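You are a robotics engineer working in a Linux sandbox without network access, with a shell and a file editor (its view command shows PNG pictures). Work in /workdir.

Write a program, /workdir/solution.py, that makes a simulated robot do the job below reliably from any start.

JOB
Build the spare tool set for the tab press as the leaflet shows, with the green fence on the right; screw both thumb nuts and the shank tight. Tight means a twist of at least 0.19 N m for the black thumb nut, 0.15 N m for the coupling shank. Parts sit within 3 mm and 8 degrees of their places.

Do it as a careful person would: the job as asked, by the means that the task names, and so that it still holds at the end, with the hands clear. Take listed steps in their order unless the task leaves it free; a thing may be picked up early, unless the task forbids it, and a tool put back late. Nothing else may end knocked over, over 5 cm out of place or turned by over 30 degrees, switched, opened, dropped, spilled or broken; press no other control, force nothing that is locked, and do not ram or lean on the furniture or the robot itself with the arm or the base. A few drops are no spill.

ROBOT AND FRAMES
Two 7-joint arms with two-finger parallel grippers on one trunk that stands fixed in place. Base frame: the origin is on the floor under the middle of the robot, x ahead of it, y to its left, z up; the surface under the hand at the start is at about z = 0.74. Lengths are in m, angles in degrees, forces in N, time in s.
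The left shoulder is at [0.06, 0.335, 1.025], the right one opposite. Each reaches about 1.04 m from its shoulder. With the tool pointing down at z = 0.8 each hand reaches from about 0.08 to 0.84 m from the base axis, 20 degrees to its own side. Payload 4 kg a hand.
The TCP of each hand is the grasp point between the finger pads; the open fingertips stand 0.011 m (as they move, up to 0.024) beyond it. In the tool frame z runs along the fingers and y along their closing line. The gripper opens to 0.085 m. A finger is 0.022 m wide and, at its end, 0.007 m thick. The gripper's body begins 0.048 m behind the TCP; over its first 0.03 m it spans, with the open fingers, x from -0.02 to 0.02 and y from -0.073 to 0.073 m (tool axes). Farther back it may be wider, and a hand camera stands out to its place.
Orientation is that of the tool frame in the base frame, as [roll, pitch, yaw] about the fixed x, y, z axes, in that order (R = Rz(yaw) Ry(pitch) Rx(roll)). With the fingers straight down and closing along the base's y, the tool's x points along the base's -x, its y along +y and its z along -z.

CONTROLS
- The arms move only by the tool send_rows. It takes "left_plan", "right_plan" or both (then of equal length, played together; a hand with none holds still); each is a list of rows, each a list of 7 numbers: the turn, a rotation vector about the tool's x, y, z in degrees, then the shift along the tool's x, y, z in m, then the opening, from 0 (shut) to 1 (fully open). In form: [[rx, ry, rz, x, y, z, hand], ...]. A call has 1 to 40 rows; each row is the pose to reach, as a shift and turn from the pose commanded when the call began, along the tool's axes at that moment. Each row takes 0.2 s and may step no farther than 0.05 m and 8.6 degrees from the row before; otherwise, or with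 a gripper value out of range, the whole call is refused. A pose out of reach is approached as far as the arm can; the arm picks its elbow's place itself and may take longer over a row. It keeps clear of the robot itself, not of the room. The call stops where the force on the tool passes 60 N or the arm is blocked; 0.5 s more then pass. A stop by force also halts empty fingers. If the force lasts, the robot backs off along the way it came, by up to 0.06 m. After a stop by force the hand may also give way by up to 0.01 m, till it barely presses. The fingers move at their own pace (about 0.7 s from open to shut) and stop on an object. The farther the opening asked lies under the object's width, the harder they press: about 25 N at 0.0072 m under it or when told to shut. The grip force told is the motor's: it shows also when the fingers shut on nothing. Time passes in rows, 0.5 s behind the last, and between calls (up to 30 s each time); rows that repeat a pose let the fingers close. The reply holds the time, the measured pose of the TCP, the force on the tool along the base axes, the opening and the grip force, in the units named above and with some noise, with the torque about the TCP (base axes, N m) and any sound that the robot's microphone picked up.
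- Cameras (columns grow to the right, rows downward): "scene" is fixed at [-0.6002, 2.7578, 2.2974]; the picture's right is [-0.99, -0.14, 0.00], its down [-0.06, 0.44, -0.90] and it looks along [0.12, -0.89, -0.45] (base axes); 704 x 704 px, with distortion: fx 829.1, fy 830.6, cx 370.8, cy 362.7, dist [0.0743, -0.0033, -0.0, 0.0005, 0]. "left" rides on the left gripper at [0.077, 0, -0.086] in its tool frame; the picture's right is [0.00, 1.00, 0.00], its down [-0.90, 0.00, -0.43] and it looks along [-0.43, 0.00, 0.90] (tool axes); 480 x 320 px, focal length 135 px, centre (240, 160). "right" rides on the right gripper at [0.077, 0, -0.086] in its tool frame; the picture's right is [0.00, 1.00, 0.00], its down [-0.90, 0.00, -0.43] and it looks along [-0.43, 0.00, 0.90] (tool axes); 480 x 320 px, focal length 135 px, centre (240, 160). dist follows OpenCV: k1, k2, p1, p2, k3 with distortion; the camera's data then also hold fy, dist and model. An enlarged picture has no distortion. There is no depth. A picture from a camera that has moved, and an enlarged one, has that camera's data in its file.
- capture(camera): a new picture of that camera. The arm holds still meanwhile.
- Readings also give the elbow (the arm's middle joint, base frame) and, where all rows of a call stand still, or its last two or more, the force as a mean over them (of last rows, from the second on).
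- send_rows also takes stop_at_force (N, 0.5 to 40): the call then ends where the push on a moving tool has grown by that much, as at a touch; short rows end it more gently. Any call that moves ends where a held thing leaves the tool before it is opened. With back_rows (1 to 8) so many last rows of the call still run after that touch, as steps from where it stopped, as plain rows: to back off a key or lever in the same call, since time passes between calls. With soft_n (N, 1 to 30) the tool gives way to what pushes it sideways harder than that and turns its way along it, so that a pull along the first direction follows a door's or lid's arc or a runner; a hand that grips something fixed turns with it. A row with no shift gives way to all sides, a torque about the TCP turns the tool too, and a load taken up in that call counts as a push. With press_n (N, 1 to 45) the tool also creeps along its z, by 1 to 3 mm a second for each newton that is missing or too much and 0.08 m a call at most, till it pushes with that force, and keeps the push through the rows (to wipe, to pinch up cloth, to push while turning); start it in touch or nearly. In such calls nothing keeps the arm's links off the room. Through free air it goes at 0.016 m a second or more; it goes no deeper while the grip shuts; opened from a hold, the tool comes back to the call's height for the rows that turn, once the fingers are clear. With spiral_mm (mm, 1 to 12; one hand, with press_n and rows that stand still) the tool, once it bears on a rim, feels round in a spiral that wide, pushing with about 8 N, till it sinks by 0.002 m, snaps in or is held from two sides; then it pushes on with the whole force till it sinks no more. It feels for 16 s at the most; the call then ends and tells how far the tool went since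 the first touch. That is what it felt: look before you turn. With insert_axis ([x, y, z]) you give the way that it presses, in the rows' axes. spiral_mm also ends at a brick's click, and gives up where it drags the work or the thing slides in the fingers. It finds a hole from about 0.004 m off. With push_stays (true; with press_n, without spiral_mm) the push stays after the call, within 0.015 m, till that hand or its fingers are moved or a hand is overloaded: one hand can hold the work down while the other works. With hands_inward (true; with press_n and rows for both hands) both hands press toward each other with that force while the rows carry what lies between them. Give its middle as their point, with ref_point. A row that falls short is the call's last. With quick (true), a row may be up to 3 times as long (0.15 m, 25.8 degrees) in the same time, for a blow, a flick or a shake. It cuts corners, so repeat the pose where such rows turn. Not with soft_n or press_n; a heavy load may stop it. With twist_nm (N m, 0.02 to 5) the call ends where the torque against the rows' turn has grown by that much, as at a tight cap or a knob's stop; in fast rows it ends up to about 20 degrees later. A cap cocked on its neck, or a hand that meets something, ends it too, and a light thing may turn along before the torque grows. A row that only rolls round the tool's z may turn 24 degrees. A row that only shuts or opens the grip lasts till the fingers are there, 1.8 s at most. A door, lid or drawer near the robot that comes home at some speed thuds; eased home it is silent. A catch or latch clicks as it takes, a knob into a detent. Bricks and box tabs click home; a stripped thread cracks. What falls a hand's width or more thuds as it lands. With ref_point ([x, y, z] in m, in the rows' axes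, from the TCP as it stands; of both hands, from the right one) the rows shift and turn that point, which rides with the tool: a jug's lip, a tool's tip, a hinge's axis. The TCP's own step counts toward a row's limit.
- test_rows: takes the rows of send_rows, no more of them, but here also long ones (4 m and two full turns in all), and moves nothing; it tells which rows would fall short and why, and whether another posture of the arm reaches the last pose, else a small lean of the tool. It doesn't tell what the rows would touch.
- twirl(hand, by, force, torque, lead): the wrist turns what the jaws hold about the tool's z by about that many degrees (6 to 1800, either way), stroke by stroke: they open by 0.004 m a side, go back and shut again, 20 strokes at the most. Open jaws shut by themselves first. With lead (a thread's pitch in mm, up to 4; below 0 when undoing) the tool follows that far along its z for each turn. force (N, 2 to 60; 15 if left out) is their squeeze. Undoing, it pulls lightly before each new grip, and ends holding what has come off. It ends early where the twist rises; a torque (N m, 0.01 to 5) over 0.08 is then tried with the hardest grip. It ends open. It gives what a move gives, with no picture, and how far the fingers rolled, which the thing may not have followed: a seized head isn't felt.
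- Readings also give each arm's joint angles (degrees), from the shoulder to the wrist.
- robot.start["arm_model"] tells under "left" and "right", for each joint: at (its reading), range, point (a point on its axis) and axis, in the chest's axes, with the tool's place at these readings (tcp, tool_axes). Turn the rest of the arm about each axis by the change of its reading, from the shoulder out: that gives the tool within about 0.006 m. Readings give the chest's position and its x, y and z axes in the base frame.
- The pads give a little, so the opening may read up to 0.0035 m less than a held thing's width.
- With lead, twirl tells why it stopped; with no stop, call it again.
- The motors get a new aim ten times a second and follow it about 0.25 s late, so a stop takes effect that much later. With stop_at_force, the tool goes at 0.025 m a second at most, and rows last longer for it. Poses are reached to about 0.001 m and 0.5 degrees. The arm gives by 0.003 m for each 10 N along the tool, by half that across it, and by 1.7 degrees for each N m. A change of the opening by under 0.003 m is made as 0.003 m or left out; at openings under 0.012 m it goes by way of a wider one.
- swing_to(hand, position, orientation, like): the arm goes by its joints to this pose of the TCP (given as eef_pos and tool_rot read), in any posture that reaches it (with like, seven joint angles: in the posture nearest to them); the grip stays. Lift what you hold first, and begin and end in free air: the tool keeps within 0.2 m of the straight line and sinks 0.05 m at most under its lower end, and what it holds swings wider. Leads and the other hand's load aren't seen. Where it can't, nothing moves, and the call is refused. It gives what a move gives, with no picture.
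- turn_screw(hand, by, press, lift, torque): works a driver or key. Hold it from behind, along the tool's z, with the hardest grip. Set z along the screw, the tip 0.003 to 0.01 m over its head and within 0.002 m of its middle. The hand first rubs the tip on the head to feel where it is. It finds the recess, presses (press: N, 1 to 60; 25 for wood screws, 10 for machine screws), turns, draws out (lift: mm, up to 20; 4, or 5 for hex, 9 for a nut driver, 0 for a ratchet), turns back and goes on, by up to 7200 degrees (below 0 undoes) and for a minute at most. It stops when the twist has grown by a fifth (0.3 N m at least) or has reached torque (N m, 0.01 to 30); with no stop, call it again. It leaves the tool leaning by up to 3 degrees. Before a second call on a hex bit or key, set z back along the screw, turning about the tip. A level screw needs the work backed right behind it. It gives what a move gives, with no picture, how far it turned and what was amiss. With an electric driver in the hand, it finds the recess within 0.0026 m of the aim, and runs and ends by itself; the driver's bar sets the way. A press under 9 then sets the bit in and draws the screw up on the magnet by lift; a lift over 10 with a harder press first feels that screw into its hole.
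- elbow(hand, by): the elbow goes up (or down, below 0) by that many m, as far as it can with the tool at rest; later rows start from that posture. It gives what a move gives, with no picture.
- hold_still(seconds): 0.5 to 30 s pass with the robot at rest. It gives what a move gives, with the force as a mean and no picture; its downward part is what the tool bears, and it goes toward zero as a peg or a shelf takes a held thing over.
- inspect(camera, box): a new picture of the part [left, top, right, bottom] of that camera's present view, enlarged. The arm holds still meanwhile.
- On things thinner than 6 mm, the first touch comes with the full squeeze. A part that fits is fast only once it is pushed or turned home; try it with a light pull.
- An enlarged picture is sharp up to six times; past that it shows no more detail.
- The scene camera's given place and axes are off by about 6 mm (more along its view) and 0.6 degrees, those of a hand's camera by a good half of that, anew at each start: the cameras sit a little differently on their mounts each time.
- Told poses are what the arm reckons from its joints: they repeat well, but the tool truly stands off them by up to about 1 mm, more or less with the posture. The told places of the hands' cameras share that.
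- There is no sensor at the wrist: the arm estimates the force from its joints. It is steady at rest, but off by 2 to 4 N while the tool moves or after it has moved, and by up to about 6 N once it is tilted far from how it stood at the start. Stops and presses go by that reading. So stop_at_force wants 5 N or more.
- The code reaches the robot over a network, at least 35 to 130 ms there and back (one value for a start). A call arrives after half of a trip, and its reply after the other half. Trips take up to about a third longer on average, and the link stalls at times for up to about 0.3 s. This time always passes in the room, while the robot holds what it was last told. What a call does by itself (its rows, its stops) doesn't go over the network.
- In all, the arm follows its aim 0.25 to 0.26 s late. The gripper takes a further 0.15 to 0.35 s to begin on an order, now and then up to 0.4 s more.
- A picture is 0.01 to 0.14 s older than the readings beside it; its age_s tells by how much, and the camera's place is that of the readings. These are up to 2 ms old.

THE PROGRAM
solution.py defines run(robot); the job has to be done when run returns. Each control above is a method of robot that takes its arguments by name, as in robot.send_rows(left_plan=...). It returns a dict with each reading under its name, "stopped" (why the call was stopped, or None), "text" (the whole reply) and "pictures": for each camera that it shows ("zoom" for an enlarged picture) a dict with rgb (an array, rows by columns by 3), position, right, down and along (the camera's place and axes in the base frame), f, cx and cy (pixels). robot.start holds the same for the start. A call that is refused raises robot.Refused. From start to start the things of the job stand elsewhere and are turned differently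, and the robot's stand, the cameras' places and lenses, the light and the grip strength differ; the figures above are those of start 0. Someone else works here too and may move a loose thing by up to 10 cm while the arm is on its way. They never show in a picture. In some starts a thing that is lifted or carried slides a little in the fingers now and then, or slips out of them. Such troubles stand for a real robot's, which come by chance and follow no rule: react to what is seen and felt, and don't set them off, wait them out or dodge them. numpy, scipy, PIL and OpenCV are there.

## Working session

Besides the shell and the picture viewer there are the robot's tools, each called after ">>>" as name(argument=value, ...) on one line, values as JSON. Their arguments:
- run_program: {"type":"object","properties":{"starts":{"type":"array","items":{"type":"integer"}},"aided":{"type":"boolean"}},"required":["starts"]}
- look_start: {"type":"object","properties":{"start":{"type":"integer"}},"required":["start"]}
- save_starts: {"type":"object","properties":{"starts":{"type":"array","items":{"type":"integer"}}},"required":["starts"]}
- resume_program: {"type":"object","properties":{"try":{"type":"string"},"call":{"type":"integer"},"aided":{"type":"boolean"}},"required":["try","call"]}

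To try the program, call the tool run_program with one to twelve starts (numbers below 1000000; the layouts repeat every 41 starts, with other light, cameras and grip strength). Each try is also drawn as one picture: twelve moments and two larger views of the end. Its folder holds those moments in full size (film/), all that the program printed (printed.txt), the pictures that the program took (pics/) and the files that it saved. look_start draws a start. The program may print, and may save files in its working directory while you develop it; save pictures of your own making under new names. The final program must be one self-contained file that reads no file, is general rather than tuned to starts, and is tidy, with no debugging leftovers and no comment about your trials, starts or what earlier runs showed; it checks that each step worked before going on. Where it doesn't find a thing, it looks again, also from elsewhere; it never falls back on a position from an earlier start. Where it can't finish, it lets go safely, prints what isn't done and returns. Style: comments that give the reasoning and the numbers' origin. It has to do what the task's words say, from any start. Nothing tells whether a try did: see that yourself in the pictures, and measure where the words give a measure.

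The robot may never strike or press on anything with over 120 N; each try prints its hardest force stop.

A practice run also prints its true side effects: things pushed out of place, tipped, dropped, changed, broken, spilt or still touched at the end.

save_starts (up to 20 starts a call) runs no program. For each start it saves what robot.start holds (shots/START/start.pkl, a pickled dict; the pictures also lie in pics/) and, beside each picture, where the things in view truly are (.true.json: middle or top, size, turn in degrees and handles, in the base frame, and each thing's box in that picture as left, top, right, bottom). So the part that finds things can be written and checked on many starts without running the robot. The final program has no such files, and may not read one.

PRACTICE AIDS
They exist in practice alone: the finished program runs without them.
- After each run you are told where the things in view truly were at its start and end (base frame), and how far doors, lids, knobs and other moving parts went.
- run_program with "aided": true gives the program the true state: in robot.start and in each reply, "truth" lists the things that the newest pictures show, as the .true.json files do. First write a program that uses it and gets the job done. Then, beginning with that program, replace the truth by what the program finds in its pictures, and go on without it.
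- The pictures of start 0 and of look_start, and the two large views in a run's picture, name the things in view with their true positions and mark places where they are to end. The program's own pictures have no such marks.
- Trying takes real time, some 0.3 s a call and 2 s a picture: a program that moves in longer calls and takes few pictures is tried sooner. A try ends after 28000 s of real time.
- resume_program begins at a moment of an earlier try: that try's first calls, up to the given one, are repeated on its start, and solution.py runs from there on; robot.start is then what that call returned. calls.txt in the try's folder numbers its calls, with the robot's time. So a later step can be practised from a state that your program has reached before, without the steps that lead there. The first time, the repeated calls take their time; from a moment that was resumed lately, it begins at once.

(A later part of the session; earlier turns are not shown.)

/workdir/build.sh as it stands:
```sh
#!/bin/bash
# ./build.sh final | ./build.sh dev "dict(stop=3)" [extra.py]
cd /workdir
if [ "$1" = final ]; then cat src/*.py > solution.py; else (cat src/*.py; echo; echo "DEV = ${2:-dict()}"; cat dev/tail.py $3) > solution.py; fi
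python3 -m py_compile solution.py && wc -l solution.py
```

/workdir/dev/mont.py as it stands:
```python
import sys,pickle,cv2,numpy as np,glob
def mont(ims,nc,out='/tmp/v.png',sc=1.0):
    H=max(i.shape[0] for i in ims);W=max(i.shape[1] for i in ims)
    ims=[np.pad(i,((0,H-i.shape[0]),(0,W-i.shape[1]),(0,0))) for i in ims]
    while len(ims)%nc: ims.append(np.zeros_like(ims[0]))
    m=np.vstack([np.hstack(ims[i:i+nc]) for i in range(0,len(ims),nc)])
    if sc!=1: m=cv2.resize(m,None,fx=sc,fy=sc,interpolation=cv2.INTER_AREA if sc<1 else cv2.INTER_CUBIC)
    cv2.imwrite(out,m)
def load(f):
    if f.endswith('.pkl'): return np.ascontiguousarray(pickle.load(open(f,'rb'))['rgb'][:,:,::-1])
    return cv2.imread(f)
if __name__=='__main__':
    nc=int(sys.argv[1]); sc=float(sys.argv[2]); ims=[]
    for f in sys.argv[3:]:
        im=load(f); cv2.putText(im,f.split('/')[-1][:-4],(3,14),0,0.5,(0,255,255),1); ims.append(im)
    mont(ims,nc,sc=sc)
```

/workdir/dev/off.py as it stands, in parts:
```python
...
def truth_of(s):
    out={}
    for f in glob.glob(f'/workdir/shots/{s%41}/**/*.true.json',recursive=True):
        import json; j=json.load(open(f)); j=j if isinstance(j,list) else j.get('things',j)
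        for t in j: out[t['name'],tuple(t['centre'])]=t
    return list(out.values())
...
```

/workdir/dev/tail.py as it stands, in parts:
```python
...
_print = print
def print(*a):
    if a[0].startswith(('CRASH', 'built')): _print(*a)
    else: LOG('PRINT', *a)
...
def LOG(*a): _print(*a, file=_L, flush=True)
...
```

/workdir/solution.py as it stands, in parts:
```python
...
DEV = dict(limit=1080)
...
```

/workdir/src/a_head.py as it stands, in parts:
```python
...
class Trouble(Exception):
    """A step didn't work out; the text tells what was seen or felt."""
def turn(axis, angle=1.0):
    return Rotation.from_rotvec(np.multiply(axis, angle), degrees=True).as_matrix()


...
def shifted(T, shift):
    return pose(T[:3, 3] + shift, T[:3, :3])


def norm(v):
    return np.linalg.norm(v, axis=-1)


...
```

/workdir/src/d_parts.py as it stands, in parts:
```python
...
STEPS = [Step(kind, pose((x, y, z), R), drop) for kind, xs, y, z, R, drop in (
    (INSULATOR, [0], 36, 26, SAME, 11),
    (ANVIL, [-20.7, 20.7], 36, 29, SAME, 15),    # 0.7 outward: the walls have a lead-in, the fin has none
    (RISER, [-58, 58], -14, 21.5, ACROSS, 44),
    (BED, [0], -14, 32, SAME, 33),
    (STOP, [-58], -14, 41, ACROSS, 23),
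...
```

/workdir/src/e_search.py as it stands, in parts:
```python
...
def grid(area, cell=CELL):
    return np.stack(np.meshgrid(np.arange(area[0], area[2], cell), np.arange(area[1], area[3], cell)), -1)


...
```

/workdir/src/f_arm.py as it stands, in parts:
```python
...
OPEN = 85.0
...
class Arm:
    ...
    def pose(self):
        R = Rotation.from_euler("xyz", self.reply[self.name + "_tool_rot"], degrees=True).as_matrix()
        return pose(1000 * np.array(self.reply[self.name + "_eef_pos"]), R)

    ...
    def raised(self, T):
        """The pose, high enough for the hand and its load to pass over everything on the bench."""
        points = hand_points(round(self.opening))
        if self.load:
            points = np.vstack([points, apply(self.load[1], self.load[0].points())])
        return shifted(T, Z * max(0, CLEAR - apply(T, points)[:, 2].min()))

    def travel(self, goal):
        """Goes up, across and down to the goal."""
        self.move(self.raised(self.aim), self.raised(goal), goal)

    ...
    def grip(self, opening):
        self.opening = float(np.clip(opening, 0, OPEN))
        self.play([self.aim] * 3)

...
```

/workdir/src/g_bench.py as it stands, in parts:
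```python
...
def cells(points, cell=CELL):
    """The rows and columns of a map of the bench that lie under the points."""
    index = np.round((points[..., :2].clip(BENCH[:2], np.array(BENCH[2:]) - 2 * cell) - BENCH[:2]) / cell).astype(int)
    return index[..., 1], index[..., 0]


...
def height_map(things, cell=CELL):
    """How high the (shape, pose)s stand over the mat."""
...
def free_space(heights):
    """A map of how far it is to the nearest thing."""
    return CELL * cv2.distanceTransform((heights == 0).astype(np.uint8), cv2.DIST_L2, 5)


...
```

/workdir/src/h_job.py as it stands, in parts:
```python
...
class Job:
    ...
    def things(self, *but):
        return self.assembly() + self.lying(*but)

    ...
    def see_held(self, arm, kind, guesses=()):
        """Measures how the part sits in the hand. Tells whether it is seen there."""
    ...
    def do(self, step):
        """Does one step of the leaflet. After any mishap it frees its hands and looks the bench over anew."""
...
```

>>> run_program(starts=[38,0,5,9,15,20], aided=true)

```text
start 38: the program ran to its end; ended at 260 s after 138 calls; force stops 0; side effects: tool clamp1 is still touched; picture: runs/025_start38/film.png
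truly, at the start (base frame, m): tool base middle [0.589, 0.006, 0.782], turned -88.0 degrees; anvil insulator middle [0.783, -0.255, 0.75], turned 18.0 degrees; bakelite bed middle [0.709, -0.012, 0.745], turned -82.0 degrees; steel anvil middle [0.486, 0.076, 0.748], turned -62.0 degrees; riser bar middle [0.406, 0.255, 0.745], turned -121.0 degrees; end stop middle [0.478, -0.026, 0.744], turned -101.0 degrees; slotted clamp middle [0.577, -0.149, 0.743], turned 79.0 degrees; setting sleeve middle [0.512, 0.18, 0.762], turned -173.0 degrees; steel anvil middle [0.679, -0.144, 0.748], turned 160.0 degrees; riser bar middle [0.428, 0.198, 0.745], turned -72.0 degrees; side fence middle [0.622, 0.237, 0.744], turned 29.0 degrees; slotted clamp middle [0.879, 0.274, 0.743], turned -148.0 degrees; setting sleeve middle [0.483, -0.084, 0.762], turned -86.0 degrees; ram plate middle [0.794, 0.042, 0.765], turned -87.0 degrees; smoked guard middle [0.754, 0.207, 0.769], turned -97.0 degrees; black thumb nut middle [0.781, -0.125, 0.747], turned 156.0 degrees
truly, at the end (base frame, m): tool base middle [0.589, 0.006, 0.782], turned -88.0 degrees; anvil insulator middle [0.783, -0.255, 0.75], turned 18.0 degrees; bakelite bed middle [0.709, -0.012, 0.745], turned -82.0 degrees; steel anvil middle [0.486, 0.076, 0.748], turned -62.0 degrees; riser bar middle [0.406, 0.255, 0.745], turned -121.0 degrees; end stop middle [0.478, -0.026, 0.744], turned -101.0 degrees; slotted clamp middle [0.577, -0.149, 0.743], turned 79.0 degrees; setting sleeve middle [0.512, 0.18, 0.762], turned -173.0 degrees; steel anvil middle [0.679, -0.144, 0.748], turned 160.0 degrees; riser bar middle [0.428, 0.198, 0.745], turned -72.0 degrees; side fence middle [0.622, 0.237, 0.744], turned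 29.0 degrees; slotted clamp middle [0.573, 0.063, 0.829], turned -88.0 degrees; setting sleeve middle [0.483, -0.084, 0.762], turned -86.0 degrees; ram plate middle [0.794, 0.042, 0.765], turned -87.0 degrees; smoked guard middle [0.754, 0.207, 0.769], turned -97.0 degrees; black thumb nut middle [0.543, -0.254, 0.747], turned -127.0 degrees
OK
built 0

start 0: the program ran to its end; ended at 388 s after 199 calls; force stops 0; side effects: tool guard is still touched; picture: runs/025_start0/film.png
truly, at the start (base frame, m): tool base middle [0.566, 0.064, 0.782], turned -100.0 degrees; anvil insulator middle [0.528, -0.203, 0.75], turned -164.0 degrees; bakelite bed middle [0.398, -0.024, 0.745], turned -81.0 degrees; steel anvil middle [0.646, -0.169, 0.748], turned 113.0 degrees; riser bar middle [0.43, 0.116, 0.745], turned 31.0 degrees; end stop middle [0.4, 0.207, 0.744], turned -99.0 degrees; slotted clamp middle [0.382, 0.113, 0.743], turned 0.0 degrees; setting sleeve middle [0.559, -0.09, 0.762], turned -134.0 degrees; steel anvil middle [0.481, -0.116, 0.748], turned -92.0 degrees; riser bar middle [0.657, 0.255, 0.745], turned 81.0 degrees; side fence middle [0.546, 0.261, 0.744], turned -150.0 degrees; slotted clamp middle [0.457, 0.297, 0.743], turned -109.0 degrees; setting sleeve middle [0.424, -0.148, 0.762], turned -57.0 degrees; ram plate middle [0.709, 0.088, 0.758], turned -67.0 degrees; smoked guard middle [0.749, 0.26, 0.769], turned -75.0 degrees; black thumb nut middle [0.696, -0.209, 0.747], turned 86.0 degrees
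truly, at the end (base frame, m): tool base middle [0.566, 0.064, 0.782], turned -100.0 degrees; anvil insulator middle [0.528, -0.203, 0.75], turned -164.0 degrees; bakelite bed middle [0.398, -0.024, 0.745], turned -81.0 degrees; steel anvil middle [0.646, -0.169, 0.748], turned 113.0 degrees; riser bar middle [0.43, 0.116, 0.745], turned 31.0 degrees; end stop middle [0.4, 0.207, 0.744], turned -99.0 degrees; slotted clamp middle [0.382, 0.113, 0.743], turned 0.0 degrees; setting sleeve middle [0.559, -0.09, 0.762], turned -134.0 degrees; steel anvil middle [0.481, -0.116, 0.748], turned -92.0 degrees; riser bar middle [0.657, 0.255, 0.745], turned 81.0 degrees; side fence middle [0.546, 0.261, 0.744], turned -150.0 degrees; slotted clamp middle [0.457, 0.297, 0.743], turned -109.0 degrees; setting sleeve middle [0.424, -0.148, 0.762], turned -57.0 degrees; ram plate middle [0.709, 0.088, 0.758], turned -67.0 degrees; smoked guard middle [0.582, 0.061, 0.86], turned 81.0 degrees; black thumb nut middle [0.696, -0.209, 0.747], turned 86.0 degrees
OK
built 0

start 5: the program ran to its end; ended at 226 s after 124 calls; force stops 0; side effects: tool guard is still touched; picture: runs/025_start5/film.png
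truly, at the start (base frame, m): tool base middle [0.535, -0.045, 0.782], turned -90.0 degrees; anvil insulator middle [0.542, -0.262, 0.75], turned 3.0 degrees; bakelite bed middle [0.652, -0.087, 0.745], turned -95.0 degrees; steel anvil middle [0.547, -0.175, 0.748], turned 27.0 degrees; riser bar middle [0.444, 0.177, 0.745], turned -49.0 degrees; end stop middle [0.409, -0.038, 0.744], turned -135.0 degrees; slotted clamp middle [0.342, 0.152, 0.743], turned -42.0 degrees; setting sleeve middle [0.654, -0.236, 0.762], turned -33.0 degrees; steel anvil middle [0.482, -0.193, 0.748], turned 5.0 degrees; riser bar middle [0.57, 0.088, 0.745], turned -14.0 degrees; side fence middle [0.335, 0.008, 0.744], turned -8.0 degrees; slotted clamp middle [0.574, 0.186, 0.743], turned 94.0 degrees; setting sleeve middle [0.418, -0.135, 0.762], turned 107.0 degrees; ram plate middle [0.713, 0.015, 0.759], turned 49.0 degrees; smoked guard middle [0.742, 0.179, 0.769], turned -88.0 degrees; black thumb nut middle [0.304, -0.209, 0.747], turned -160.0 degrees
truly, at the end (base frame, m): tool base middle [0.535, -0.045, 0.782], turned -90.0 degrees; anvil insulator middle [0.542, -0.262, 0.75], turned 3.0 degrees; bakelite bed middle [0.652, -0.087, 0.745], turned -95.0 degrees; steel anvil middle [0.547, -0.175, 0.748], turned 27.0 degrees; riser bar middle [0.444, 0.177, 0.745], turned -49.0 degrees; end stop middle [0.409, -0.038, 0.744], turned -135.0 degrees; slotted clamp middle [0.342, 0.152, 0.743], turned -42.0 degrees; setting sleeve middle [0.654, -0.236, 0.762], turned -33.0 degrees; steel anvil middle [0.482, -0.193, 0.748], turned 5.0 degrees; riser bar middle [0.57, 0.088, 0.745], turned -14.0 degrees; side fence middle [0.335, 0.008, 0.744], turned -8.0 degrees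; slotted clamp middle [0.574, 0.186, 0.743], turned 94.0 degrees; setting sleeve middle [0.418, -0.135, 0.762], turned 107.0 degrees; ram plate middle [0.713, 0.015, 0.759], turned 49.0 degrees; smoked guard middle [0.552, -0.045, 0.859], turned -90.0 degrees; black thumb nut middle [0.304, -0.209, 0.747], turned -160.0 degrees
OK
built 0

start 9: the program ran to its end; ended at 226 s after 124 calls; force stops 0; side effects: tool guard is still touched; picture: runs/025_start9/film.png
truly, at the start (base frame, m): tool base middle [0.547, 0.053, 0.782], turned -87.0 degrees; anvil insulator middle [0.471, -0.188, 0.75], turned -31.0 degrees; bakelite bed middle [0.677, 0.073, 0.745], turned 82.0 degrees; steel anvil middle [0.434, 0.007, 0.748], turned 62.0 degrees; riser bar middle [0.467, 0.18, 0.745], turned 112.0 degrees; end stop middle [0.625, 0.327, 0.744], turned 91.0 degrees; slotted clamp middle [0.645, 0.196, 0.743], turned -38.0 degrees; setting sleeve middle [0.455, -0.248, 0.762], turned 156.0 degrees; steel anvil middle [0.473, -0.073, 0.748], turned 175.0 degrees; riser bar middle [0.549, 0.22, 0.745], turned 82.0 degrees; side fence middle [0.328, 0.125, 0.744], turned 89.0 degrees; slotted clamp middle [0.462, 0.301, 0.743], turned 52.0 degrees; setting sleeve middle [0.647, -0.056, 0.762], turned -69.0 degrees; ram plate middle [0.719, 0.02, 0.756], turned -93.0 degrees; smoked guard middle [0.745, 0.244, 0.769], turned -77.0 degrees; black thumb nut middle [0.574, -0.076, 0.747], turned -63.0 degrees
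truly, at the end (base frame, m): tool base middle [0.547, 0.053, 0.782], turned -87.0 degrees; anvil insulator middle [0.471, -0.188, 0.75], turned -31.0 degrees; bakelite bed middle [0.677, 0.073, 0.745], turned 82.0 degrees; steel anvil middle [0.434, 0.007, 0.748], turned 62.0 degrees; riser bar middle [0.467, 0.18, 0.745], turned 112.0 degrees; end stop middle [0.625, 0.327, 0.744], turned 91.0 degrees; slotted clamp middle [0.645, 0.196, 0.743], turned -38.0 degrees; setting sleeve middle [0.455, -0.248, 0.762], turned 156.0 degrees; steel anvil middle [0.473, -0.073, 0.748], turned 175.0 degrees; riser bar middle [0.549, 0.22, 0.745], turned 82.0 degrees; side fence middle [0.328, 0.125, 0.744], turned 89.0 degrees; slotted clamp middle [0.462, 0.301, 0.743], turned 52.0 degrees; setting sleeve middle [0.647, -0.056, 0.762], turned -69.0 degrees; ram plate middle [0.719, 0.02, 0.756], turned -93.0 degrees; smoked guard middle [0.563, 0.054, 0.859], turned -87.0 degrees; black thumb nut middle [0.574, -0.076, 0.747], turned -63.0 degrees
OK
built 0

start 15: the program ran to its end; ended at 229 s after 124 calls; force stops 0; side effects: tool guard is still touched; picture: runs/025_start15/film.png
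truly, at the start (base frame, m): tool base middle [0.419, 0.096, 0.782], turned 144.0 degrees; anvil insulator middle [0.451, -0.104, 0.75], turned 98.0 degrees; bakelite bed middle [0.669, 0.029, 0.745], turned -104.0 degrees; steel anvil middle [0.351, -0.118, 0.748], turned 41.0 degrees; riser bar middle [0.529, -0.103, 0.745], turned -95.0 degrees; end stop middle [0.401, 0.302, 0.744], turned 14.0 degrees; slotted clamp middle [0.73, 0.163, 0.743], turned -89.0 degrees; setting sleeve middle [0.728, -0.118, 0.762], turned -54.0 degrees; steel anvil middle [0.582, 0.165, 0.748], turned -175.0 degrees; riser bar middle [0.614, 0.235, 0.745], turned -75.0 degrees; side fence middle [0.566, 0.319, 0.744], turned 53.0 degrees; slotted clamp middle [0.695, 0.337, 0.743], turned -89.0 degrees; setting sleeve middle [0.587, 0.108, 0.762], turned 17.0 degrees; ram plate middle [0.752, 0.055, 0.765], turned -90.0 degrees; smoked guard middle [0.704, 0.243, 0.769], turned -76.0 degrees; black thumb nut middle [0.752, -0.169, 0.747], turned 15.0 degrees
truly, at the end (base frame, m): tool base middle [0.419, 0.096, 0.782], turned 144.0 degrees; anvil insulator middle [0.451, -0.104, 0.75], turned 98.0 degrees; bakelite bed middle [0.669, 0.029, 0.745], turned -104.0 degrees; steel anvil middle [0.351, -0.118, 0.748], turned 41.0 degrees; riser bar middle [0.529, -0.103, 0.745], turned -95.0 degrees; end stop middle [0.401, 0.302, 0.744], turned 14.0 degrees; slotted clamp middle [0.73, 0.163, 0.743], turned -89.0 degrees; setting sleeve middle [0.728, -0.118, 0.762], turned -54.0 degrees; steel anvil middle [0.582, 0.165, 0.748], turned -175.0 degrees; riser bar middle [0.614, 0.235, 0.745], turned -75.0 degrees; side fence middle [0.566, 0.319, 0.744], turned 53.0 degrees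; slotted clamp middle [0.695, 0.337, 0.743], turned -89.0 degrees; setting sleeve middle [0.587, 0.108, 0.762], turned 17.0 degrees; ram plate middle [0.752, 0.055, 0.765], turned -90.0 degrees; smoked guard middle [0.409, 0.082, 0.859], turned -36.0 degrees; black thumb nut middle [0.752, -0.169, 0.747], turned 15.0 degrees
OK
built 0

start 20: the program ran to its end; ended at 373 s after 185 calls; force stops 0; side effects: tool guard is still touched; picture: runs/025_start20/film.png
truly, at the start (base frame, m): tool base middle [0.598, 0.027, 0.782], turned 85.0 degrees; anvil insulator middle [0.481, -0.204, 0.75], turned -90.0 degrees; bakelite bed middle [0.71, 0.005, 0.745], turned -90.0 degrees; steel anvil middle [0.591, -0.213, 0.748], turned -129.0 degrees; riser bar middle [0.674, 0.261, 0.745], turned 139.0 degrees; end stop middle [0.406, 0.138, 0.744], turned 109.0 degrees; slotted clamp middle [0.776, 0.15, 0.743], turned 70.0 degrees; setting sleeve middle [0.718, 0.129, 0.762], turned 76.0 degrees; steel anvil middle [0.69, -0.209, 0.748], turned 11.0 degrees; riser bar middle [0.469, 0.061, 0.745], turned -22.0 degrees; side fence middle [0.629, 0.175, 0.744], turned 155.0 degrees; slotted clamp middle [0.44, -0.014, 0.743], turned -92.0 degrees; setting sleeve middle [0.398, -0.216, 0.762], turned 53.0 degrees; ram plate middle [0.79, -0.048, 0.765], turned -97.0 degrees; smoked guard middle [0.759, 0.241, 0.769], turned -90.0 degrees; black thumb nut middle [0.676, -0.136, 0.747], turned 51.0 degrees
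truly, at the end (base frame, m): tool base middle [0.598, 0.027, 0.782], turned 85.0 degrees; anvil insulator middle [0.481, -0.204, 0.75], turned -90.0 degrees; bakelite bed middle [0.71, 0.005, 0.745], turned -90.0 degrees; steel anvil middle [0.591, -0.213, 0.748], turned -129.0 degrees; riser bar middle [0.674, 0.261, 0.745], turned 139.0 degrees; end stop middle [0.406, 0.138, 0.744], turned 109.0 degrees; slotted clamp middle [0.776, 0.15, 0.743], turned 70.0 degrees; setting sleeve middle [0.718, 0.129, 0.762], turned 76.0 degrees; steel anvil middle [0.69, -0.209, 0.748], turned 11.0 degrees; riser bar middle [0.469, 0.061, 0.745], turned -22.0 degrees; side fence middle [0.629, 0.175, 0.744], turned 155.0 degrees; slotted clamp middle [0.44, -0.014, 0.743], turned -92.0 degrees; setting sleeve middle [0.398, -0.216, 0.762], turned 53.0 degrees; ram plate middle [0.79, -0.048, 0.765], turned -97.0 degrees; smoked guard middle [0.582, 0.028, 0.859], turned 85.0 degrees; black thumb nut middle [0.676, -0.136, 0.747], turned 51.0 degrees
OK
built 0
```

```bash
cd /workdir; for s in 38 0 5 9 15 20; do echo "-- $s"; grep -h "^plan\|TROUBLE\|^   guard\|truth smoked\|^see_held\|DROP\|END\|merit v" runs/025_start$s/log.txt | cut -c1-150 | sed 's/  */ /g' | sed -n "$([ $s = 38 ] && echo 1 || echo '/DROP/'),\$p" | grep -v injected; done; sed -n '/w50 skew/,/=== 0 guard c.*w4/p' runs/025_start5/log.txt | grep "^  #" | cut -c1-170 | sed 's/  */ /g' | sed -n 4,24p
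```

```text
-- 38
 guard [754. 207. 769.] yaw 83 up 0 m 0.62
plan [2s] === 0 slotted clamp c24.3 aside=1 from [879. 275. 743.] l [ -1. -25. 0. 123.] PUSH to [834. 241. 769.] [ -1. -25. 0. 123.]
 merit v66 slotted clamp 0.75 at [879.3 273.8 743.5] up 0 moved 0.8
 merit v69 slotted clamp 0.61 at [879.1 274. 743.5] up 0 moved 0.3
 guard [754. 207. 769.] yaw 83 up 0 m 0.56
plan [0s] === 0 slotted clamp c4.8 aside=1 from [824. 242. 743.] l [-13. -7. 0. 120.] w19 skew 0 to [393. 26. 768.] [-13. 7. 0. 60.]
 merit v114 slotted clamp 0.87 at [824.2 241.5 743.5] up 0 moved 0.2
 merit v117 slotted clamp 0.82 at [824. 241.6 743.5] up 0 moved 0.1
see_held [1s] slotted clamp vs guess (tool axes) [-0.36 0.07 1.19] [-0. 0.07 0.14] True
plan [0s] === 0 slotted clamp c0.0 aside=0 from [390. 20. 744.] l [-0. 0. 0. 60.] w19 skew 0 to [573. 63. 811.] [ -0. -0. 0. 182.]
 merit v129 slotted clamp 0.87 at [390.7 20.2 743.5] up 0 moved 0.7
 merit v132 slotted clamp 0.80 at [390.7 20.1 743.5] up 0 moved 0.1
see_held [1s] slotted clamp vs guess (tool axes) [-0.14 -0.02 0.58] [ 0. -0.07 -0.15] True
END real 503s built 0
-- 0
DROP at [621. 123.]
 guard [649. 123. 751.] yaw 91 up 66 m 0.55
 truth smoked guard [650, 123, 753] yaw -89.0 tilt 63
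plan [0s] === 0 guard c3.9 aside=1 from [649. 123. 751.] l [ 0. 0. -0. 203.] PUSH to [653. 113. 767.] [ 0. -0. 0. 203.]
 merit v115 guard 0.45 at [648.8 122.9 752.3] up 64 moved 0.9
 merit v118 guard 0.34 at [648.8 122.9 752.4] up 63 moved 0.1
 guard [645. 170. 752.] yaw 88 up 89 m 0.60
 truth smoked guard [645, 170, 751] yaw -92.0 tilt 88
plan [0s] === 0 guard c32.6 aside=1 from [645. 170. 752.] l [-12. 2. 0. 88.] w50 skew 0 to [310. -53. 762.] [ 0. 0. -0. 90.]
 merit v163 guard 0.82 at [645.1 169.5 751.2] up 89 moved 0.6
 merit v166 guard 0.82 at [645.2 169.4 751. ] up 89 moved 0.2
see_held [1s] guard vs guess (tool axes) [ 0.11 -0.26 0.54] [-0.03 0.03 -0.07] True
see_held [1s] guard vs guess (tool axes) [-1.01 -0.04 -0.08] [-0.01 0.04 -0.11] True
plan [1s] === 0 guard c0.7 aside=0 from [310. -80. 765.] r [ 0. -0. 0. 270.] w4 skew 0 to [578. 34. 850.] [ 0. 0. -0. 260.]
 merit v190 guard 0.79 at [310.3 -79.1 765. ] up 0 moved 1.0
 merit v193 guard 0.74 at [310.3 -79.2 765. ] up 0 moved 0.1
see_held [1s] guard vs guess (tool axes) [-0.11 -0.22 0.25] [-0.14 0.01 0.11] True
END real 723s built 0
-- 5
DROP at [682. 113.]
 guard [681. 117. 765.] yaw 91 up 0 m 0.70
 truth smoked guard [682, 118, 765] yaw -89.0 tilt 0
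plan [1s] === 0 guard c0.6 aside=0 from [681. 117. 765.] l [-0. 0. 0. 91.] w4 skew 0 to [551. -18. 850.] [-0. 0. 0. 90.]
 merit v115 guard 0.76 at [681. 116.8 765. ] up 0 moved 0.2
 merit v118 guard 0.71 at [680.9 117. 765. ] up 0 moved 0.1
see_held [1s] guard vs guess (tool axes) [-0.05 -0. 0.14] [ 0. 0.04 -0.23] True
END real 448s built 0
-- 9
DROP at [630. 133.]
 guard [633. 129. 765.] yaw 102 up 0 m 0.58
 truth smoked guard [632, 129, 765] yaw -78.0 tilt 0
plan [1s] === 0 guard c0.5 aside=0 from [633. 129. 765.] l [ -0. -0. 0. 102.] w4 skew 0 to [563. 81. 850.] [ 0. -0. 0. 93.]
 merit v115 guard 0.74 at [632.6 128.7 765. ] up 0 moved 0.3
 merit v118 guard 0.70 at [632.5 128.9 765. ] up 0 moved 0.3
see_held [1s] guard vs guess (tool axes) [ 0.02 0.16 -0.01] [-0.04 -0.01 0.08] True
END real 416s built 0
-- 15
DROP at [550. 163.]
 guard [553. 160. 765.] yaw 103 up 0 m 0.49
 truth smoked guard [552, 160, 765] yaw -77.0 tilt 0
plan [2s] === 0 guard c0.5 aside=0 from [553. 160. 765.] l [ -0. 0. 0. 103.] w4 skew 0 to [431. 66. 850.] [ -0. 0. 0. 144.]
 merit v115 guard 0.41 at [552.6 160.2 765. ] up 0 moved 0.6
 merit v118 guard 0.56 at [552.6 160.2 765. ] up 0 moved 0.0
see_held [1s] guard vs guess (tool axes) [-0.13 0.02 0.05] [-0.05 -0.07 0.06] True
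END real 451s built 0
-- 20
DROP at [635. 77.]
 guard [648. -54. 780.] yaw 95 up 0 m 0.73
 truth smoked guard [648, -54, 781] yaw 95.0 tilt 180
plan [1s] === 0 guard c0.5 aside=0 from [648. -54. 780.] r [ -0. -0. 0. 275.] w4 skew 0 to [580. 1. 850.] [ 0. 0. -0. 266.]
 merit v176 guard 0.79 at [647.6 -53.3 780.2] up 0 moved 1.0
 merit v179 guard 0.75 at [647.6 -53.3 780.2] up 0 moved 0.1
see_held [1s] guard vs guess (tool axes) [ 0.3 -0.27 -0.17] [-0.01 -0.01 0.02] True
END real 709s built 0
```

```bash
cd /workdir; grep -h "TROUBLE" runs/025_start20/log.txt | cut -c1-100; cd dev; cat > x_drop.py <<'EOF'

class _Done(Exception): pass
def _drop_run(robot):
    tr = robot.start['truth']; j = _job[0] = Job(robot)
    b = [t for t in tr if t['name'] == 'tool base'][0]['centre']
    table = DEV['kinds']; name = min(table, key=lambda k: np.hypot(k[0] - b[0], k[1] - b[1]))[2]
    def stop(self, way, step, guesses):
        arm = way.arm
        if not _drops:
            _drops[0] = 1; rng = np.random.default_rng(int(abs(self.base[0, 3] * 100)))
            space = free_space(np.maximum(height_map(self.things()), self.clutter)); G = grid((380, -200, 760, 300), 10).reshape(-1, 2)
            xy = G[np.argmax(space[cells(G)].clip(max=70) - norm(G - way.part.T[:2, 3]) / 20)]
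            R = arm.aim[:3, :3] @ turn(X, 40 if name == 'guard' else 20) 
            arm.travel(arm.raised(pose((*xy, 800), R))); arm.grip(OPEN); arm.load = None; LOG('DROP at', xy.round())
            raise Trouble('injected drop')
        arm.travel(shifted(way.goal, 40 * Z)); self.see_held(arm, step.kind, guesses); raise _Done
    Job.build_in = stop
    STEPS[:] = [s for s in STEPS if s.kind.name == name]
    if name == 'thumb nut':
        pl = Job.plan
        def plan(self, step):
            if _drops: self.loose = [p for p in self.loose if all(norm(p.T[:2, 3] - o) > 12 for o in _other)]
            w = pl(self, step)
            if not _drops: _other[:] = [p.T[:2, 3] for p in self.loose if p is not w.part]
            return w
        _other = []; Job.plan = plan
    try: j.do(STEPS[0])
    except _Done: LOG('EXPERIMENT OK'); _print('OK', name)
    except Trouble as e: _print('failed', e)
_run = _drop_run
EOF
python3 - <<'EOF' > /tmp/kinds.txt
from off import *
out=[]
for s,k in ((0,'guard'),(5,'guard'),(9,'guard'),(15,'guard'),(12,'ram plate'),(17,'ram plate'),(4,'ram plate'),(8,'thumb nut'),(10,'thumb nut')):
    t=[t for t in truth_of(s) if t['name']=='tool base'][0]['centre']; out.append((t[0],t[1],k))
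print(out)
EOF
cat /tmp/kinds.txt; cd ..; ./build.sh dev "dict(limit=840, kinds=$(cat /tmp/kinds.txt))" dev/x_drop.py
```

```text
TROUBLE play the left arm was stopped in row 5 (left hand): the held thing left the tool; the comman
TROUBLE stop injected drop
[(0.566, 0.064, 'guard'), (0.535, -0.045, 'guard'), (0.547, 0.053, 'guard'), (0.419, 0.096, 'guard'), (0.535, -0.045, 'ram plate'), (0.397, -0.033, 'ram plate'), (0.546, -0.02, 'ram plate'), (0.595, 0.119, 'thumb nut'), (0.58, -0.021, 'thumb nut')]
1995 solution.py
```

```bash
cd /workdir/dev; python3 - <<'EOF' > /tmp/kinds.txt
from off import *
out=[]
for s,k in ((0,'guard'),(5,'guard'),(9,'guard'),(15,'guard'),(13,'ram plate'),(17,'ram plate'),(4,'ram plate'),(8,'thumb nut'),(10,'thumb nut')):
    t=[t for t in truth_of(s) if t['name']=='tool base'][0]['centre']; out.append((t[0],t[1],k))
print(out)
EOF
cat /tmp/kinds.txt; cd ..; ./build.sh dev "dict(limit=840, kinds=$(cat /tmp/kinds.txt))" dev/x_drop.py
```

```text
[(0.566, 0.064, 'guard'), (0.535, -0.045, 'guard'), (0.547, 0.053, 'guard'), (0.419, 0.096, 'guard'), (0.54, 0.101, 'ram plate'), (0.397, -0.033, 'ram plate'), (0.546, -0.02, 'ram plate'), (0.595, 0.119, 'thumb nut'), (0.58, -0.021, 'thumb nut')]
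1995 solution.py
```

>>> run_program(starts=[0,5,9,15,13,17,8,10], aided=true)

```text
start 0: the program ran to its end; ended at 441 s after 244 calls; force stops 0; side effects: none; picture: runs/026_start0/film.png
truly, at the start (base frame, m): tool base middle [0.566, 0.064, 0.782], turned -100.0 degrees; anvil insulator middle [0.528, -0.203, 0.75], turned -164.0 degrees; bakelite bed middle [0.398, -0.024, 0.745], turned -81.0 degrees; steel anvil middle [0.646, -0.169, 0.748], turned 113.0 degrees; riser bar middle [0.43, 0.116, 0.745], turned 31.0 degrees; end stop middle [0.4, 0.207, 0.744], turned -99.0 degrees; slotted clamp middle [0.382, 0.113, 0.743], turned 0.0 degrees; setting sleeve middle [0.559, -0.09, 0.762], turned -134.0 degrees; steel anvil middle [0.481, -0.116, 0.748], turned -92.0 degrees; riser bar middle [0.657, 0.255, 0.745], turned 81.0 degrees; side fence middle [0.546, 0.261, 0.744], turned -150.0 degrees; slotted clamp middle [0.457, 0.297, 0.743], turned -109.0 degrees; setting sleeve middle [0.424, -0.148, 0.762], turned -57.0 degrees; ram plate middle [0.709, 0.088, 0.758], turned -67.0 degrees; smoked guard middle [0.749, 0.26, 0.769], turned -75.0 degrees; black thumb nut middle [0.696, -0.209, 0.747], turned 86.0 degrees
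truly, at the end (base frame, m): tool base middle [0.566, 0.064, 0.782], turned -100.0 degrees; anvil insulator middle [0.528, -0.203, 0.75], turned -164.0 degrees; bakelite bed middle [0.398, -0.024, 0.745], turned -81.0 degrees; steel anvil middle [0.646, -0.169, 0.748], turned 113.0 degrees; riser bar middle [0.43, 0.116, 0.745], turned 31.0 degrees; end stop middle [0.4, 0.207, 0.744], turned -99.0 degrees; slotted clamp middle [0.382, 0.113, 0.743], turned 0.0 degrees; setting sleeve middle [0.559, -0.09, 0.762], turned -134.0 degrees; steel anvil middle [0.481, -0.116, 0.748], turned -92.0 degrees; riser bar middle [0.657, 0.256, 0.745], turned 79.0 degrees; side fence middle [0.546, 0.261, 0.744], turned -150.0 degrees; slotted clamp middle [0.457, 0.297, 0.743], turned -109.0 degrees; setting sleeve middle [0.424, -0.148, 0.762], turned -57.0 degrees; ram plate middle [0.709, 0.088, 0.758], turned -67.0 degrees; smoked guard middle [0.639, 0.185, 0.742], turned -44.0 degrees; black thumb nut middle [0.696, -0.209, 0.747], turned 86.0 degrees
       ~~~~~~~~~~~~~^^^^^^^^^^^^^^^^^^^^
  File "solution.py", line 1958, in _alarm
    def _alarm(*a): raise RuntimeError('watchdog')
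                    ^^^^^^^^^^^^^^^^^^^^^^^^^^^^^^
RuntimeError: watchdog

built 0

start 5: the program ran to its end; ended at 424 s after 222 calls; force stops 0; side effects: none; picture: runs/026_start5/film.png
truly, at the start (base frame, m): tool base middle [0.535, -0.045, 0.782], turned -90.0 degrees; anvil insulator middle [0.542, -0.262, 0.75], turned 3.0 degrees; bakelite bed middle [0.652, -0.087, 0.745], turned -95.0 degrees; steel anvil middle [0.547, -0.175, 0.748], turned 27.0 degrees; riser bar middle [0.444, 0.177, 0.745], turned -49.0 degrees; end stop middle [0.409, -0.038, 0.744], turned -135.0 degrees; slotted clamp middle [0.342, 0.152, 0.743], turned -42.0 degrees; setting sleeve middle [0.654, -0.236, 0.762], turned -33.0 degrees; steel anvil middle [0.482, -0.193, 0.748], turned 5.0 degrees; riser bar middle [0.57, 0.088, 0.745], turned -14.0 degrees; side fence middle [0.335, 0.008, 0.744], turned -8.0 degrees; slotted clamp middle [0.574, 0.186, 0.743], turned 94.0 degrees; setting sleeve middle [0.418, -0.135, 0.762], turned 107.0 degrees; ram plate middle [0.713, 0.015, 0.759], turned 49.0 degrees; smoked guard middle [0.742, 0.179, 0.769], turned -88.0 degrees; black thumb nut middle [0.304, -0.209, 0.747], turned -160.0 degrees
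truly, at the end (base frame, m): tool base middle [0.535, -0.045, 0.782], turned -90.0 degrees; anvil insulator middle [0.542, -0.262, 0.75], turned 3.0 degrees; bakelite bed middle [0.652, -0.087, 0.745], turned -95.0 degrees; steel anvil middle [0.547, -0.175, 0.748], turned 27.0 degrees; riser bar middle [0.444, 0.177, 0.745], turned -49.0 degrees; end stop middle [0.409, -0.038, 0.744], turned -135.0 degrees; slotted clamp middle [0.342, 0.152, 0.743], turned -42.0 degrees; setting sleeve middle [0.654, -0.236, 0.762], turned -33.0 degrees; steel anvil middle [0.482, -0.193, 0.748], turned 5.0 degrees; riser bar middle [0.57, 0.088, 0.745], turned -14.0 degrees; side fence middle [0.335, 0.008, 0.744], turned -8.0 degrees; slotted clamp middle [0.574, 0.186, 0.743], turned 94.0 degrees; setting sleeve middle [0.418, -0.135, 0.762], turned 107.0 degrees; ram plate middle [0.717, 0.012, 0.758], turned 48.0 degrees; smoked guard middle [0.731, 0.121, 0.753], turned -72.0 degrees; black thumb nut middle [0.304, -0.209, 0.747], turned -160.0 degrees
       ~~~~~~~~~~~~~^^^^^^^^^^^^^^^^^^^^
  File "solution.py", line 1958, in _alarm
    def _alarm(*a): raise RuntimeError('watchdog')
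                    ^^^^^^^^^^^^^^^^^^^^^^^^^^^^^^
RuntimeError: watchdog

built 0

start 9: the program ran to its end; ended at 418 s after 225 calls; force stops 0; side effects: tool guard is still touched; picture: runs/026_start9/film.png
truly, at the start (base frame, m): tool base middle [0.547, 0.053, 0.782], turned -87.0 degrees; anvil insulator middle [0.471, -0.188, 0.75], turned -31.0 degrees; bakelite bed middle [0.677, 0.073, 0.745], turned 82.0 degrees; steel anvil middle [0.434, 0.007, 0.748], turned 62.0 degrees; riser bar middle [0.467, 0.18, 0.745], turned 112.0 degrees; end stop middle [0.625, 0.327, 0.744], turned 91.0 degrees; slotted clamp middle [0.645, 0.196, 0.743], turned -38.0 degrees; setting sleeve middle [0.455, -0.248, 0.762], turned 156.0 degrees; steel anvil middle [0.473, -0.073, 0.748], turned 175.0 degrees; riser bar middle [0.549, 0.22, 0.745], turned 82.0 degrees; side fence middle [0.328, 0.125, 0.744], turned 89.0 degrees; slotted clamp middle [0.462, 0.301, 0.743], turned 52.0 degrees; setting sleeve middle [0.647, -0.056, 0.762], turned -69.0 degrees; ram plate middle [0.719, 0.02, 0.756], turned -93.0 degrees; smoked guard middle [0.745, 0.244, 0.769], turned -77.0 degrees; black thumb nut middle [0.574, -0.076, 0.747], turned -63.0 degrees
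truly, at the end (base frame, m): tool base middle [0.547, 0.053, 0.782], turned -87.0 degrees; anvil insulator middle [0.471, -0.188, 0.75], turned -31.0 degrees; bakelite bed middle [0.677, 0.073, 0.745], turned 82.0 degrees; steel anvil middle [0.434, 0.007, 0.748], turned 62.0 degrees; riser bar middle [0.468, 0.181, 0.745], turned 112.0 degrees; end stop middle [0.625, 0.327, 0.744], turned 91.0 degrees; slotted clamp middle [0.645, 0.196, 0.743], turned -38.0 degrees; setting sleeve middle [0.455, -0.248, 0.762], turned 156.0 degrees; steel anvil middle [0.473, -0.073, 0.748], turned 175.0 degrees; riser bar middle [0.549, 0.22, 0.745], turned 82.0 degrees; side fence middle [0.328, 0.125, 0.744], turned 89.0 degrees; slotted clamp middle [0.462, 0.301, 0.743], turned 52.0 degrees; setting sleeve middle [0.647, -0.056, 0.762], turned -69.0 degrees; ram plate middle [0.719, 0.02, 0.756], turned -93.0 degrees; smoked guard middle [0.474, 0.014, 0.924], turned -180.0 degrees; black thumb nut middle [0.574, -0.076, 0.747], turned -63.0 degrees
       ~~~~~~~~~~~~~^^^^^^^^^^^^^^^^^^^^
  File "solution.py", line 1958, in _alarm
    def _alarm(*a): raise RuntimeError('watchdog')
                    ^^^^^^^^^^^^^^^^^^^^^^^^^^^^^^
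RuntimeError: watchdog

built 0

start 15: the program ran to its end; ended at 383 s after 201 calls; force stops 0; side effects: tool guard is still touched; picture: runs/026_start15/film.png
truly, at the start (base frame, m): tool base middle [0.419, 0.096, 0.782], turned 144.0 degrees; anvil insulator middle [0.451, -0.104, 0.75], turned 98.0 degrees; bakelite bed middle [0.669, 0.029, 0.745], turned -104.0 degrees; steel anvil middle [0.351, -0.118, 0.748], turned 41.0 degrees; riser bar middle [0.529, -0.103, 0.745], turned -95.0 degrees; end stop middle [0.401, 0.302, 0.744], turned 14.0 degrees; slotted clamp middle [0.73, 0.163, 0.743], turned -89.0 degrees; setting sleeve middle [0.728, -0.118, 0.762], turned -54.0 degrees; steel anvil middle [0.582, 0.165, 0.748], turned -175.0 degrees; riser bar middle [0.614, 0.235, 0.745], turned -75.0 degrees; side fence middle [0.566, 0.319, 0.744], turned 53.0 degrees; slotted clamp middle [0.695, 0.337, 0.743], turned -89.0 degrees; setting sleeve middle [0.587, 0.108, 0.762], turned 17.0 degrees; ram plate middle [0.752, 0.055, 0.765], turned -90.0 degrees; smoked guard middle [0.704, 0.243, 0.769], turned -76.0 degrees; black thumb nut middle [0.752, -0.169, 0.747], turned 15.0 degrees
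truly, at the end (base frame, m): tool base middle [0.419, 0.096, 0.782], turned 144.0 degrees; anvil insulator middle [0.451, -0.104, 0.75], turned 98.0 degrees; bakelite bed middle [0.669, 0.029, 0.745], turned -104.0 degrees; steel anvil middle [0.351, -0.118, 0.748], turned 41.0 degrees; riser bar middle [0.529, -0.103, 0.745], turned -95.0 degrees; end stop middle [0.401, 0.302, 0.744], turned 14.0 degrees; slotted clamp middle [0.73, 0.163, 0.743], turned -89.0 degrees; setting sleeve middle [0.728, -0.118, 0.762], turned -54.0 degrees; steel anvil middle [0.582, 0.165, 0.748], turned -175.0 degrees; riser bar middle [0.614, 0.235, 0.745], turned -75.0 degrees; side fence middle [0.566, 0.319, 0.744], turned 53.0 degrees; slotted clamp middle [0.695, 0.337, 0.743], turned -89.0 degrees; setting sleeve middle [0.587, 0.108, 0.762], turned 17.0 degrees; ram plate middle [0.752, 0.055, 0.765], turned -90.0 degrees; smoked guard middle [0.408, 0.082, 0.859], turned 144.0 degrees; black thumb nut middle [0.752, -0.169, 0.747], turned 15.0 degrees
OK guard
built 0

start 13: the program ran to its end; ended at 342 s after 154 calls; force stops 0; side effects: tool ram is still touched; picture: runs/026_start13/film.png
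truly, at the start (base frame, m): tool base middle [0.54, 0.101, 0.782], turned -88.0 degrees; anvil insulator middle [0.616, -0.107, 0.75], turned 79.0 degrees; bakelite bed middle [0.666, 0.161, 0.745], turned -90.0 degrees; steel anvil middle [0.673, -0.006, 0.748], turned -146.0 degrees; riser bar middle [0.425, 0.156, 0.745], turned 112.0 degrees; end stop middle [0.418, 0.306, 0.744], turned 125.0 degrees; slotted clamp middle [0.592, 0.311, 0.743], turned 79.0 degrees; setting sleeve middle [0.673, -0.078, 0.762], turned -164.0 degrees; steel anvil middle [0.533, -0.093, 0.748], turned 151.0 degrees; riser bar middle [0.497, 0.286, 0.745], turned -155.0 degrees; side fence middle [0.637, 0.382, 0.744], turned -11.0 degrees; slotted clamp middle [0.43, 0.221, 0.743], turned -152.0 degrees; setting sleeve middle [0.326, -0.079, 0.762], turned -37.0 degrees; ram plate middle [0.708, 0.196, 0.759], turned 106.0 degrees; smoked guard middle [0.725, 0.37, 0.769], turned -98.0 degrees; black thumb nut middle [0.467, -0.046, 0.747], turned 119.0 degrees
truly, at the end (base frame, m): tool base middle [0.54, 0.101, 0.782], turned -88.0 degrees; anvil insulator middle [0.616, -0.107, 0.75], turned 79.0 degrees; bakelite bed middle [0.665, 0.161, 0.745], turned -89.0 degrees; steel anvil middle [0.673, -0.006, 0.748], turned -146.0 degrees; riser bar middle [0.425, 0.156, 0.745], turned 112.0 degrees; end stop middle [0.418, 0.306, 0.744], turned 125.0 degrees; slotted clamp middle [0.592, 0.311, 0.743], turned 79.0 degrees; setting sleeve middle [0.673, -0.078, 0.762], turned -164.0 degrees; steel anvil middle [0.533, -0.093, 0.748], turned 151.0 degrees; riser bar middle [0.497, 0.286, 0.745], turned -155.0 degrees; side fence middle [0.637, 0.382, 0.744], turned -11.0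 degrees; slotted clamp middle [0.43, 0.221, 0.743], turned -152.0 degrees; setting sleeve middle [0.326, -0.079, 0.762], turned -37.0 degrees; ram plate middle [0.571, 0.103, 0.844], turned -88.0 degrees; smoked guard middle [0.725, 0.37, 0.769], turned -98.0 degrees; black thumb nut middle [0.467, -0.046, 0.747], turned 119.0 degrees
OK ram plate
built 0

start 17: the program ran to its end; ended at 424 s after 197 calls; force stops 0; side effects: tool ram is still touched; picture: runs/026_start17/film.png
truly, at the start (base frame, m): tool base middle [0.397, -0.033, 0.782], turned -179.0 degrees; anvil insulator middle [0.702, -0.193, 0.75], turned -14.0 degrees; bakelite bed middle [0.667, -0.015, 0.745], turned -92.0 degrees; steel anvil middle [0.652, -0.27, 0.748], turned 42.0 degrees; riser bar middle [0.53, 0.179, 0.745], turned -179.0 degrees; end stop middle [0.341, 0.283, 0.744], turned -70.0 degrees; slotted clamp middle [0.736, -0.128, 0.743], turned -12.0 degrees; setting sleeve middle [0.574, -0.097, 0.762], turned 111.0 degrees; steel anvil middle [0.504, -0.166, 0.748], turned -109.0 degrees; riser bar middle [0.618, 0.277, 0.745], turned 97.0 degrees; side fence middle [0.511, 0.103, 0.744], turned -73.0 degrees; slotted clamp middle [0.434, 0.086, 0.743], turned 2.0 degrees; setting sleeve middle [0.553, -0.189, 0.762], turned 142.0 degrees; ram plate middle [0.635, 0.085, 0.759], turned -87.0 degrees; smoked guard middle [0.72, 0.219, 0.769], turned -95.0 degrees; black thumb nut middle [0.572, -0.009, 0.747], turned -151.0 degrees
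truly, at the end (base frame, m): tool base middle [0.397, -0.033, 0.782], turned -179.0 degrees; anvil insulator middle [0.702, -0.193, 0.75], turned -14.0 degrees; bakelite bed middle [0.667, -0.015, 0.745], turned -92.0 degrees; steel anvil middle [0.652, -0.27, 0.748], turned 42.0 degrees; riser bar middle [0.53, 0.179, 0.745], turned -179.0 degrees; end stop middle [0.341, 0.283, 0.744], turned -70.0 degrees; slotted clamp middle [0.736, -0.128, 0.743], turned -12.0 degrees; setting sleeve middle [0.574, -0.097, 0.762], turned 111.0 degrees; steel anvil middle [0.504, -0.166, 0.748], turned -109.0 degrees; riser bar middle [0.618, 0.277, 0.745], turned 97.0 degrees; side fence middle [0.511, 0.103, 0.744], turned -73.0 degrees; slotted clamp middle [0.434, 0.086, 0.743], turned 2.0 degrees; setting sleeve middle [0.553, -0.189, 0.762], turned 142.0 degrees; ram plate middle [0.398, -0.065, 0.843], turned -179.0 degrees; smoked guard middle [0.72, 0.219, 0.769], turned -95.0 degrees; black thumb nut middle [0.572, -0.009, 0.747], turned -151.0 degrees
OK ram plate
built 0

start 8: the program ran to its end; ended at 469 s after 257 calls; force stops 0; side effects: none; picture: runs/026_start8/film.png
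truly, at the start (base frame, m): tool base middle [0.595, 0.119, 0.782], turned -93.0 degrees; anvil insulator middle [0.566, -0.186, 0.75], turned 30.0 degrees; bakelite bed middle [0.71, 0.134, 0.745], turned 90.0 degrees; steel anvil middle [0.612, -0.084, 0.748], turned 93.0 degrees; riser bar middle [0.451, 0.093, 0.745], turned -98.0 degrees; end stop middle [0.513, 0.353, 0.744], turned 23.0 degrees; slotted clamp middle [0.473, 0.294, 0.743], turned -86.0 degrees; setting sleeve middle [0.495, -0.069, 0.762], turned -21.0 degrees; steel anvil middle [0.554, -0.023, 0.748], turned -126.0 degrees; riser bar middle [0.581, 0.243, 0.745], turned 93.0 degrees; side fence middle [0.657, 0.247, 0.744], turned -77.0 degrees; slotted clamp middle [0.626, 0.334, 0.743], turned -82.0 degrees; setting sleeve middle [0.687, 0.006, 0.762], turned -64.0 degrees; ram plate middle [0.803, 0.079, 0.765], turned -91.0 degrees; smoked guard middle [0.766, 0.303, 0.769], turned -108.0 degrees; black thumb nut middle [0.667, -0.111, 0.747], turned 59.0 degrees
truly, at the end (base frame, m): tool base middle [0.595, 0.119, 0.782], turned -93.0 degrees; anvil insulator middle [0.566, -0.186, 0.75], turned 30.0 degrees; bakelite bed middle [0.71, 0.134, 0.745], turned 90.0 degrees; steel anvil middle [0.612, -0.084, 0.748], turned 93.0 degrees; riser bar middle [0.451, 0.093, 0.745], turned -98.0 degrees; end stop middle [0.513, 0.353, 0.744], turned 23.0 degrees; slotted clamp middle [0.473, 0.294, 0.743], turned -86.0 degrees; setting sleeve middle [0.495, -0.069, 0.762], turned -21.0 degrees; steel anvil middle [0.554, -0.023, 0.748], turned -126.0 degrees; riser bar middle [0.581, 0.243, 0.745], turned 93.0 degrees; side fence middle [0.657, 0.247, 0.744], turned -77.0 degrees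; slotted clamp middle [0.626, 0.334, 0.743], turned -82.0 degrees; setting sleeve middle [0.687, 0.006, 0.762], turned -64.0 degrees; ram plate middle [0.803, 0.079, 0.765], turned -91.0 degrees; smoked guard middle [0.766, 0.303, 0.769], turned -108.0 degrees; black thumb nut middle [0.667, -0.111, 0.747], turned 59.0 degrees
       ~~~~~~~~~~~~~^^^^^^^^^^^^^^^^^^^^
  File "solution.py", line 1958, in _alarm
    def _alarm(*a): raise RuntimeError('watchdog')
                    ^^^^^^^^^^^^^^^^^^^^^^^^^^^^^^
RuntimeError: watchdog

built 0

start 10: the program ran to its end; ended at 332 s after 184 calls; force stops 0; side effects: tool nut0 is still touched; picture: runs/026_start10/film.png
truly, at the start (base frame, m): tool base middle [0.58, -0.021, 0.782], turned -85.0 degrees; anvil insulator middle [0.553, -0.22, 0.75], turned -79.0 degrees; bakelite bed middle [0.704, -0.027, 0.745], turned -90.0 degrees; steel anvil middle [0.68, 0.107, 0.748], turned 2.0 degrees; riser bar middle [0.372, 0.194, 0.745], turned 2.0 degrees; end stop middle [0.421, 0.111, 0.744], turned -9.0 degrees; slotted clamp middle [0.524, 0.27, 0.743], turned 30.0 degrees; setting sleeve middle [0.81, -0.237, 0.762], turned 103.0 degrees; steel anvil middle [0.735, -0.139, 0.748], turned 180.0 degrees; riser bar middle [0.579, 0.153, 0.745], turned 145.0 degrees; side fence middle [0.677, 0.281, 0.744], turned 86.0 degrees; slotted clamp middle [0.739, 0.083, 0.743], turned -90.0 degrees; setting sleeve middle [0.611, -0.239, 0.762], turned 57.0 degrees; ram plate middle [0.769, -0.026, 0.76], turned 60.0 degrees; smoked guard middle [0.775, 0.207, 0.769], turned -83.0 degrees; black thumb nut middle [0.446, -0.058, 0.747], turned -74.0 degrees
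truly, at the end (base frame, m): tool base middle [0.58, -0.021, 0.782], turned -85.0 degrees; anvil insulator middle [0.553, -0.22, 0.75], turned -79.0 degrees; bakelite bed middle [0.704, -0.027, 0.745], turned -90.0 degrees; steel anvil middle [0.68, 0.107, 0.748], turned 2.0 degrees; riser bar middle [0.372, 0.194, 0.745], turned 2.0 degrees; end stop middle [0.421, 0.111, 0.744], turned -9.0 degrees; slotted clamp middle [0.524, 0.27, 0.743], turned 30.0 degrees; setting sleeve middle [0.81, -0.237, 0.762], turned 103.0 degrees; riser bar middle [0.579, 0.153, 0.745], turned 145.0 degrees; side fence middle [0.677, 0.281, 0.744], turned 86.0 degrees; slotted clamp middle [0.739, 0.083, 0.743], turned -90.0 degrees; setting sleeve middle [0.611, -0.239, 0.762], turned 57.0 degrees; ram plate middle [0.769, -0.026, 0.76], turned 60.0 degrees; smoked guard middle [0.775, 0.207, 0.769], turned -83.0 degrees; black thumb nut middle [0.546, 0.035, 0.839], turned 108.0 degrees; black thumb nut middle [0.687, -0.244, 0.747], turned -96.0 degrees
OK thumb nut
built 0
```

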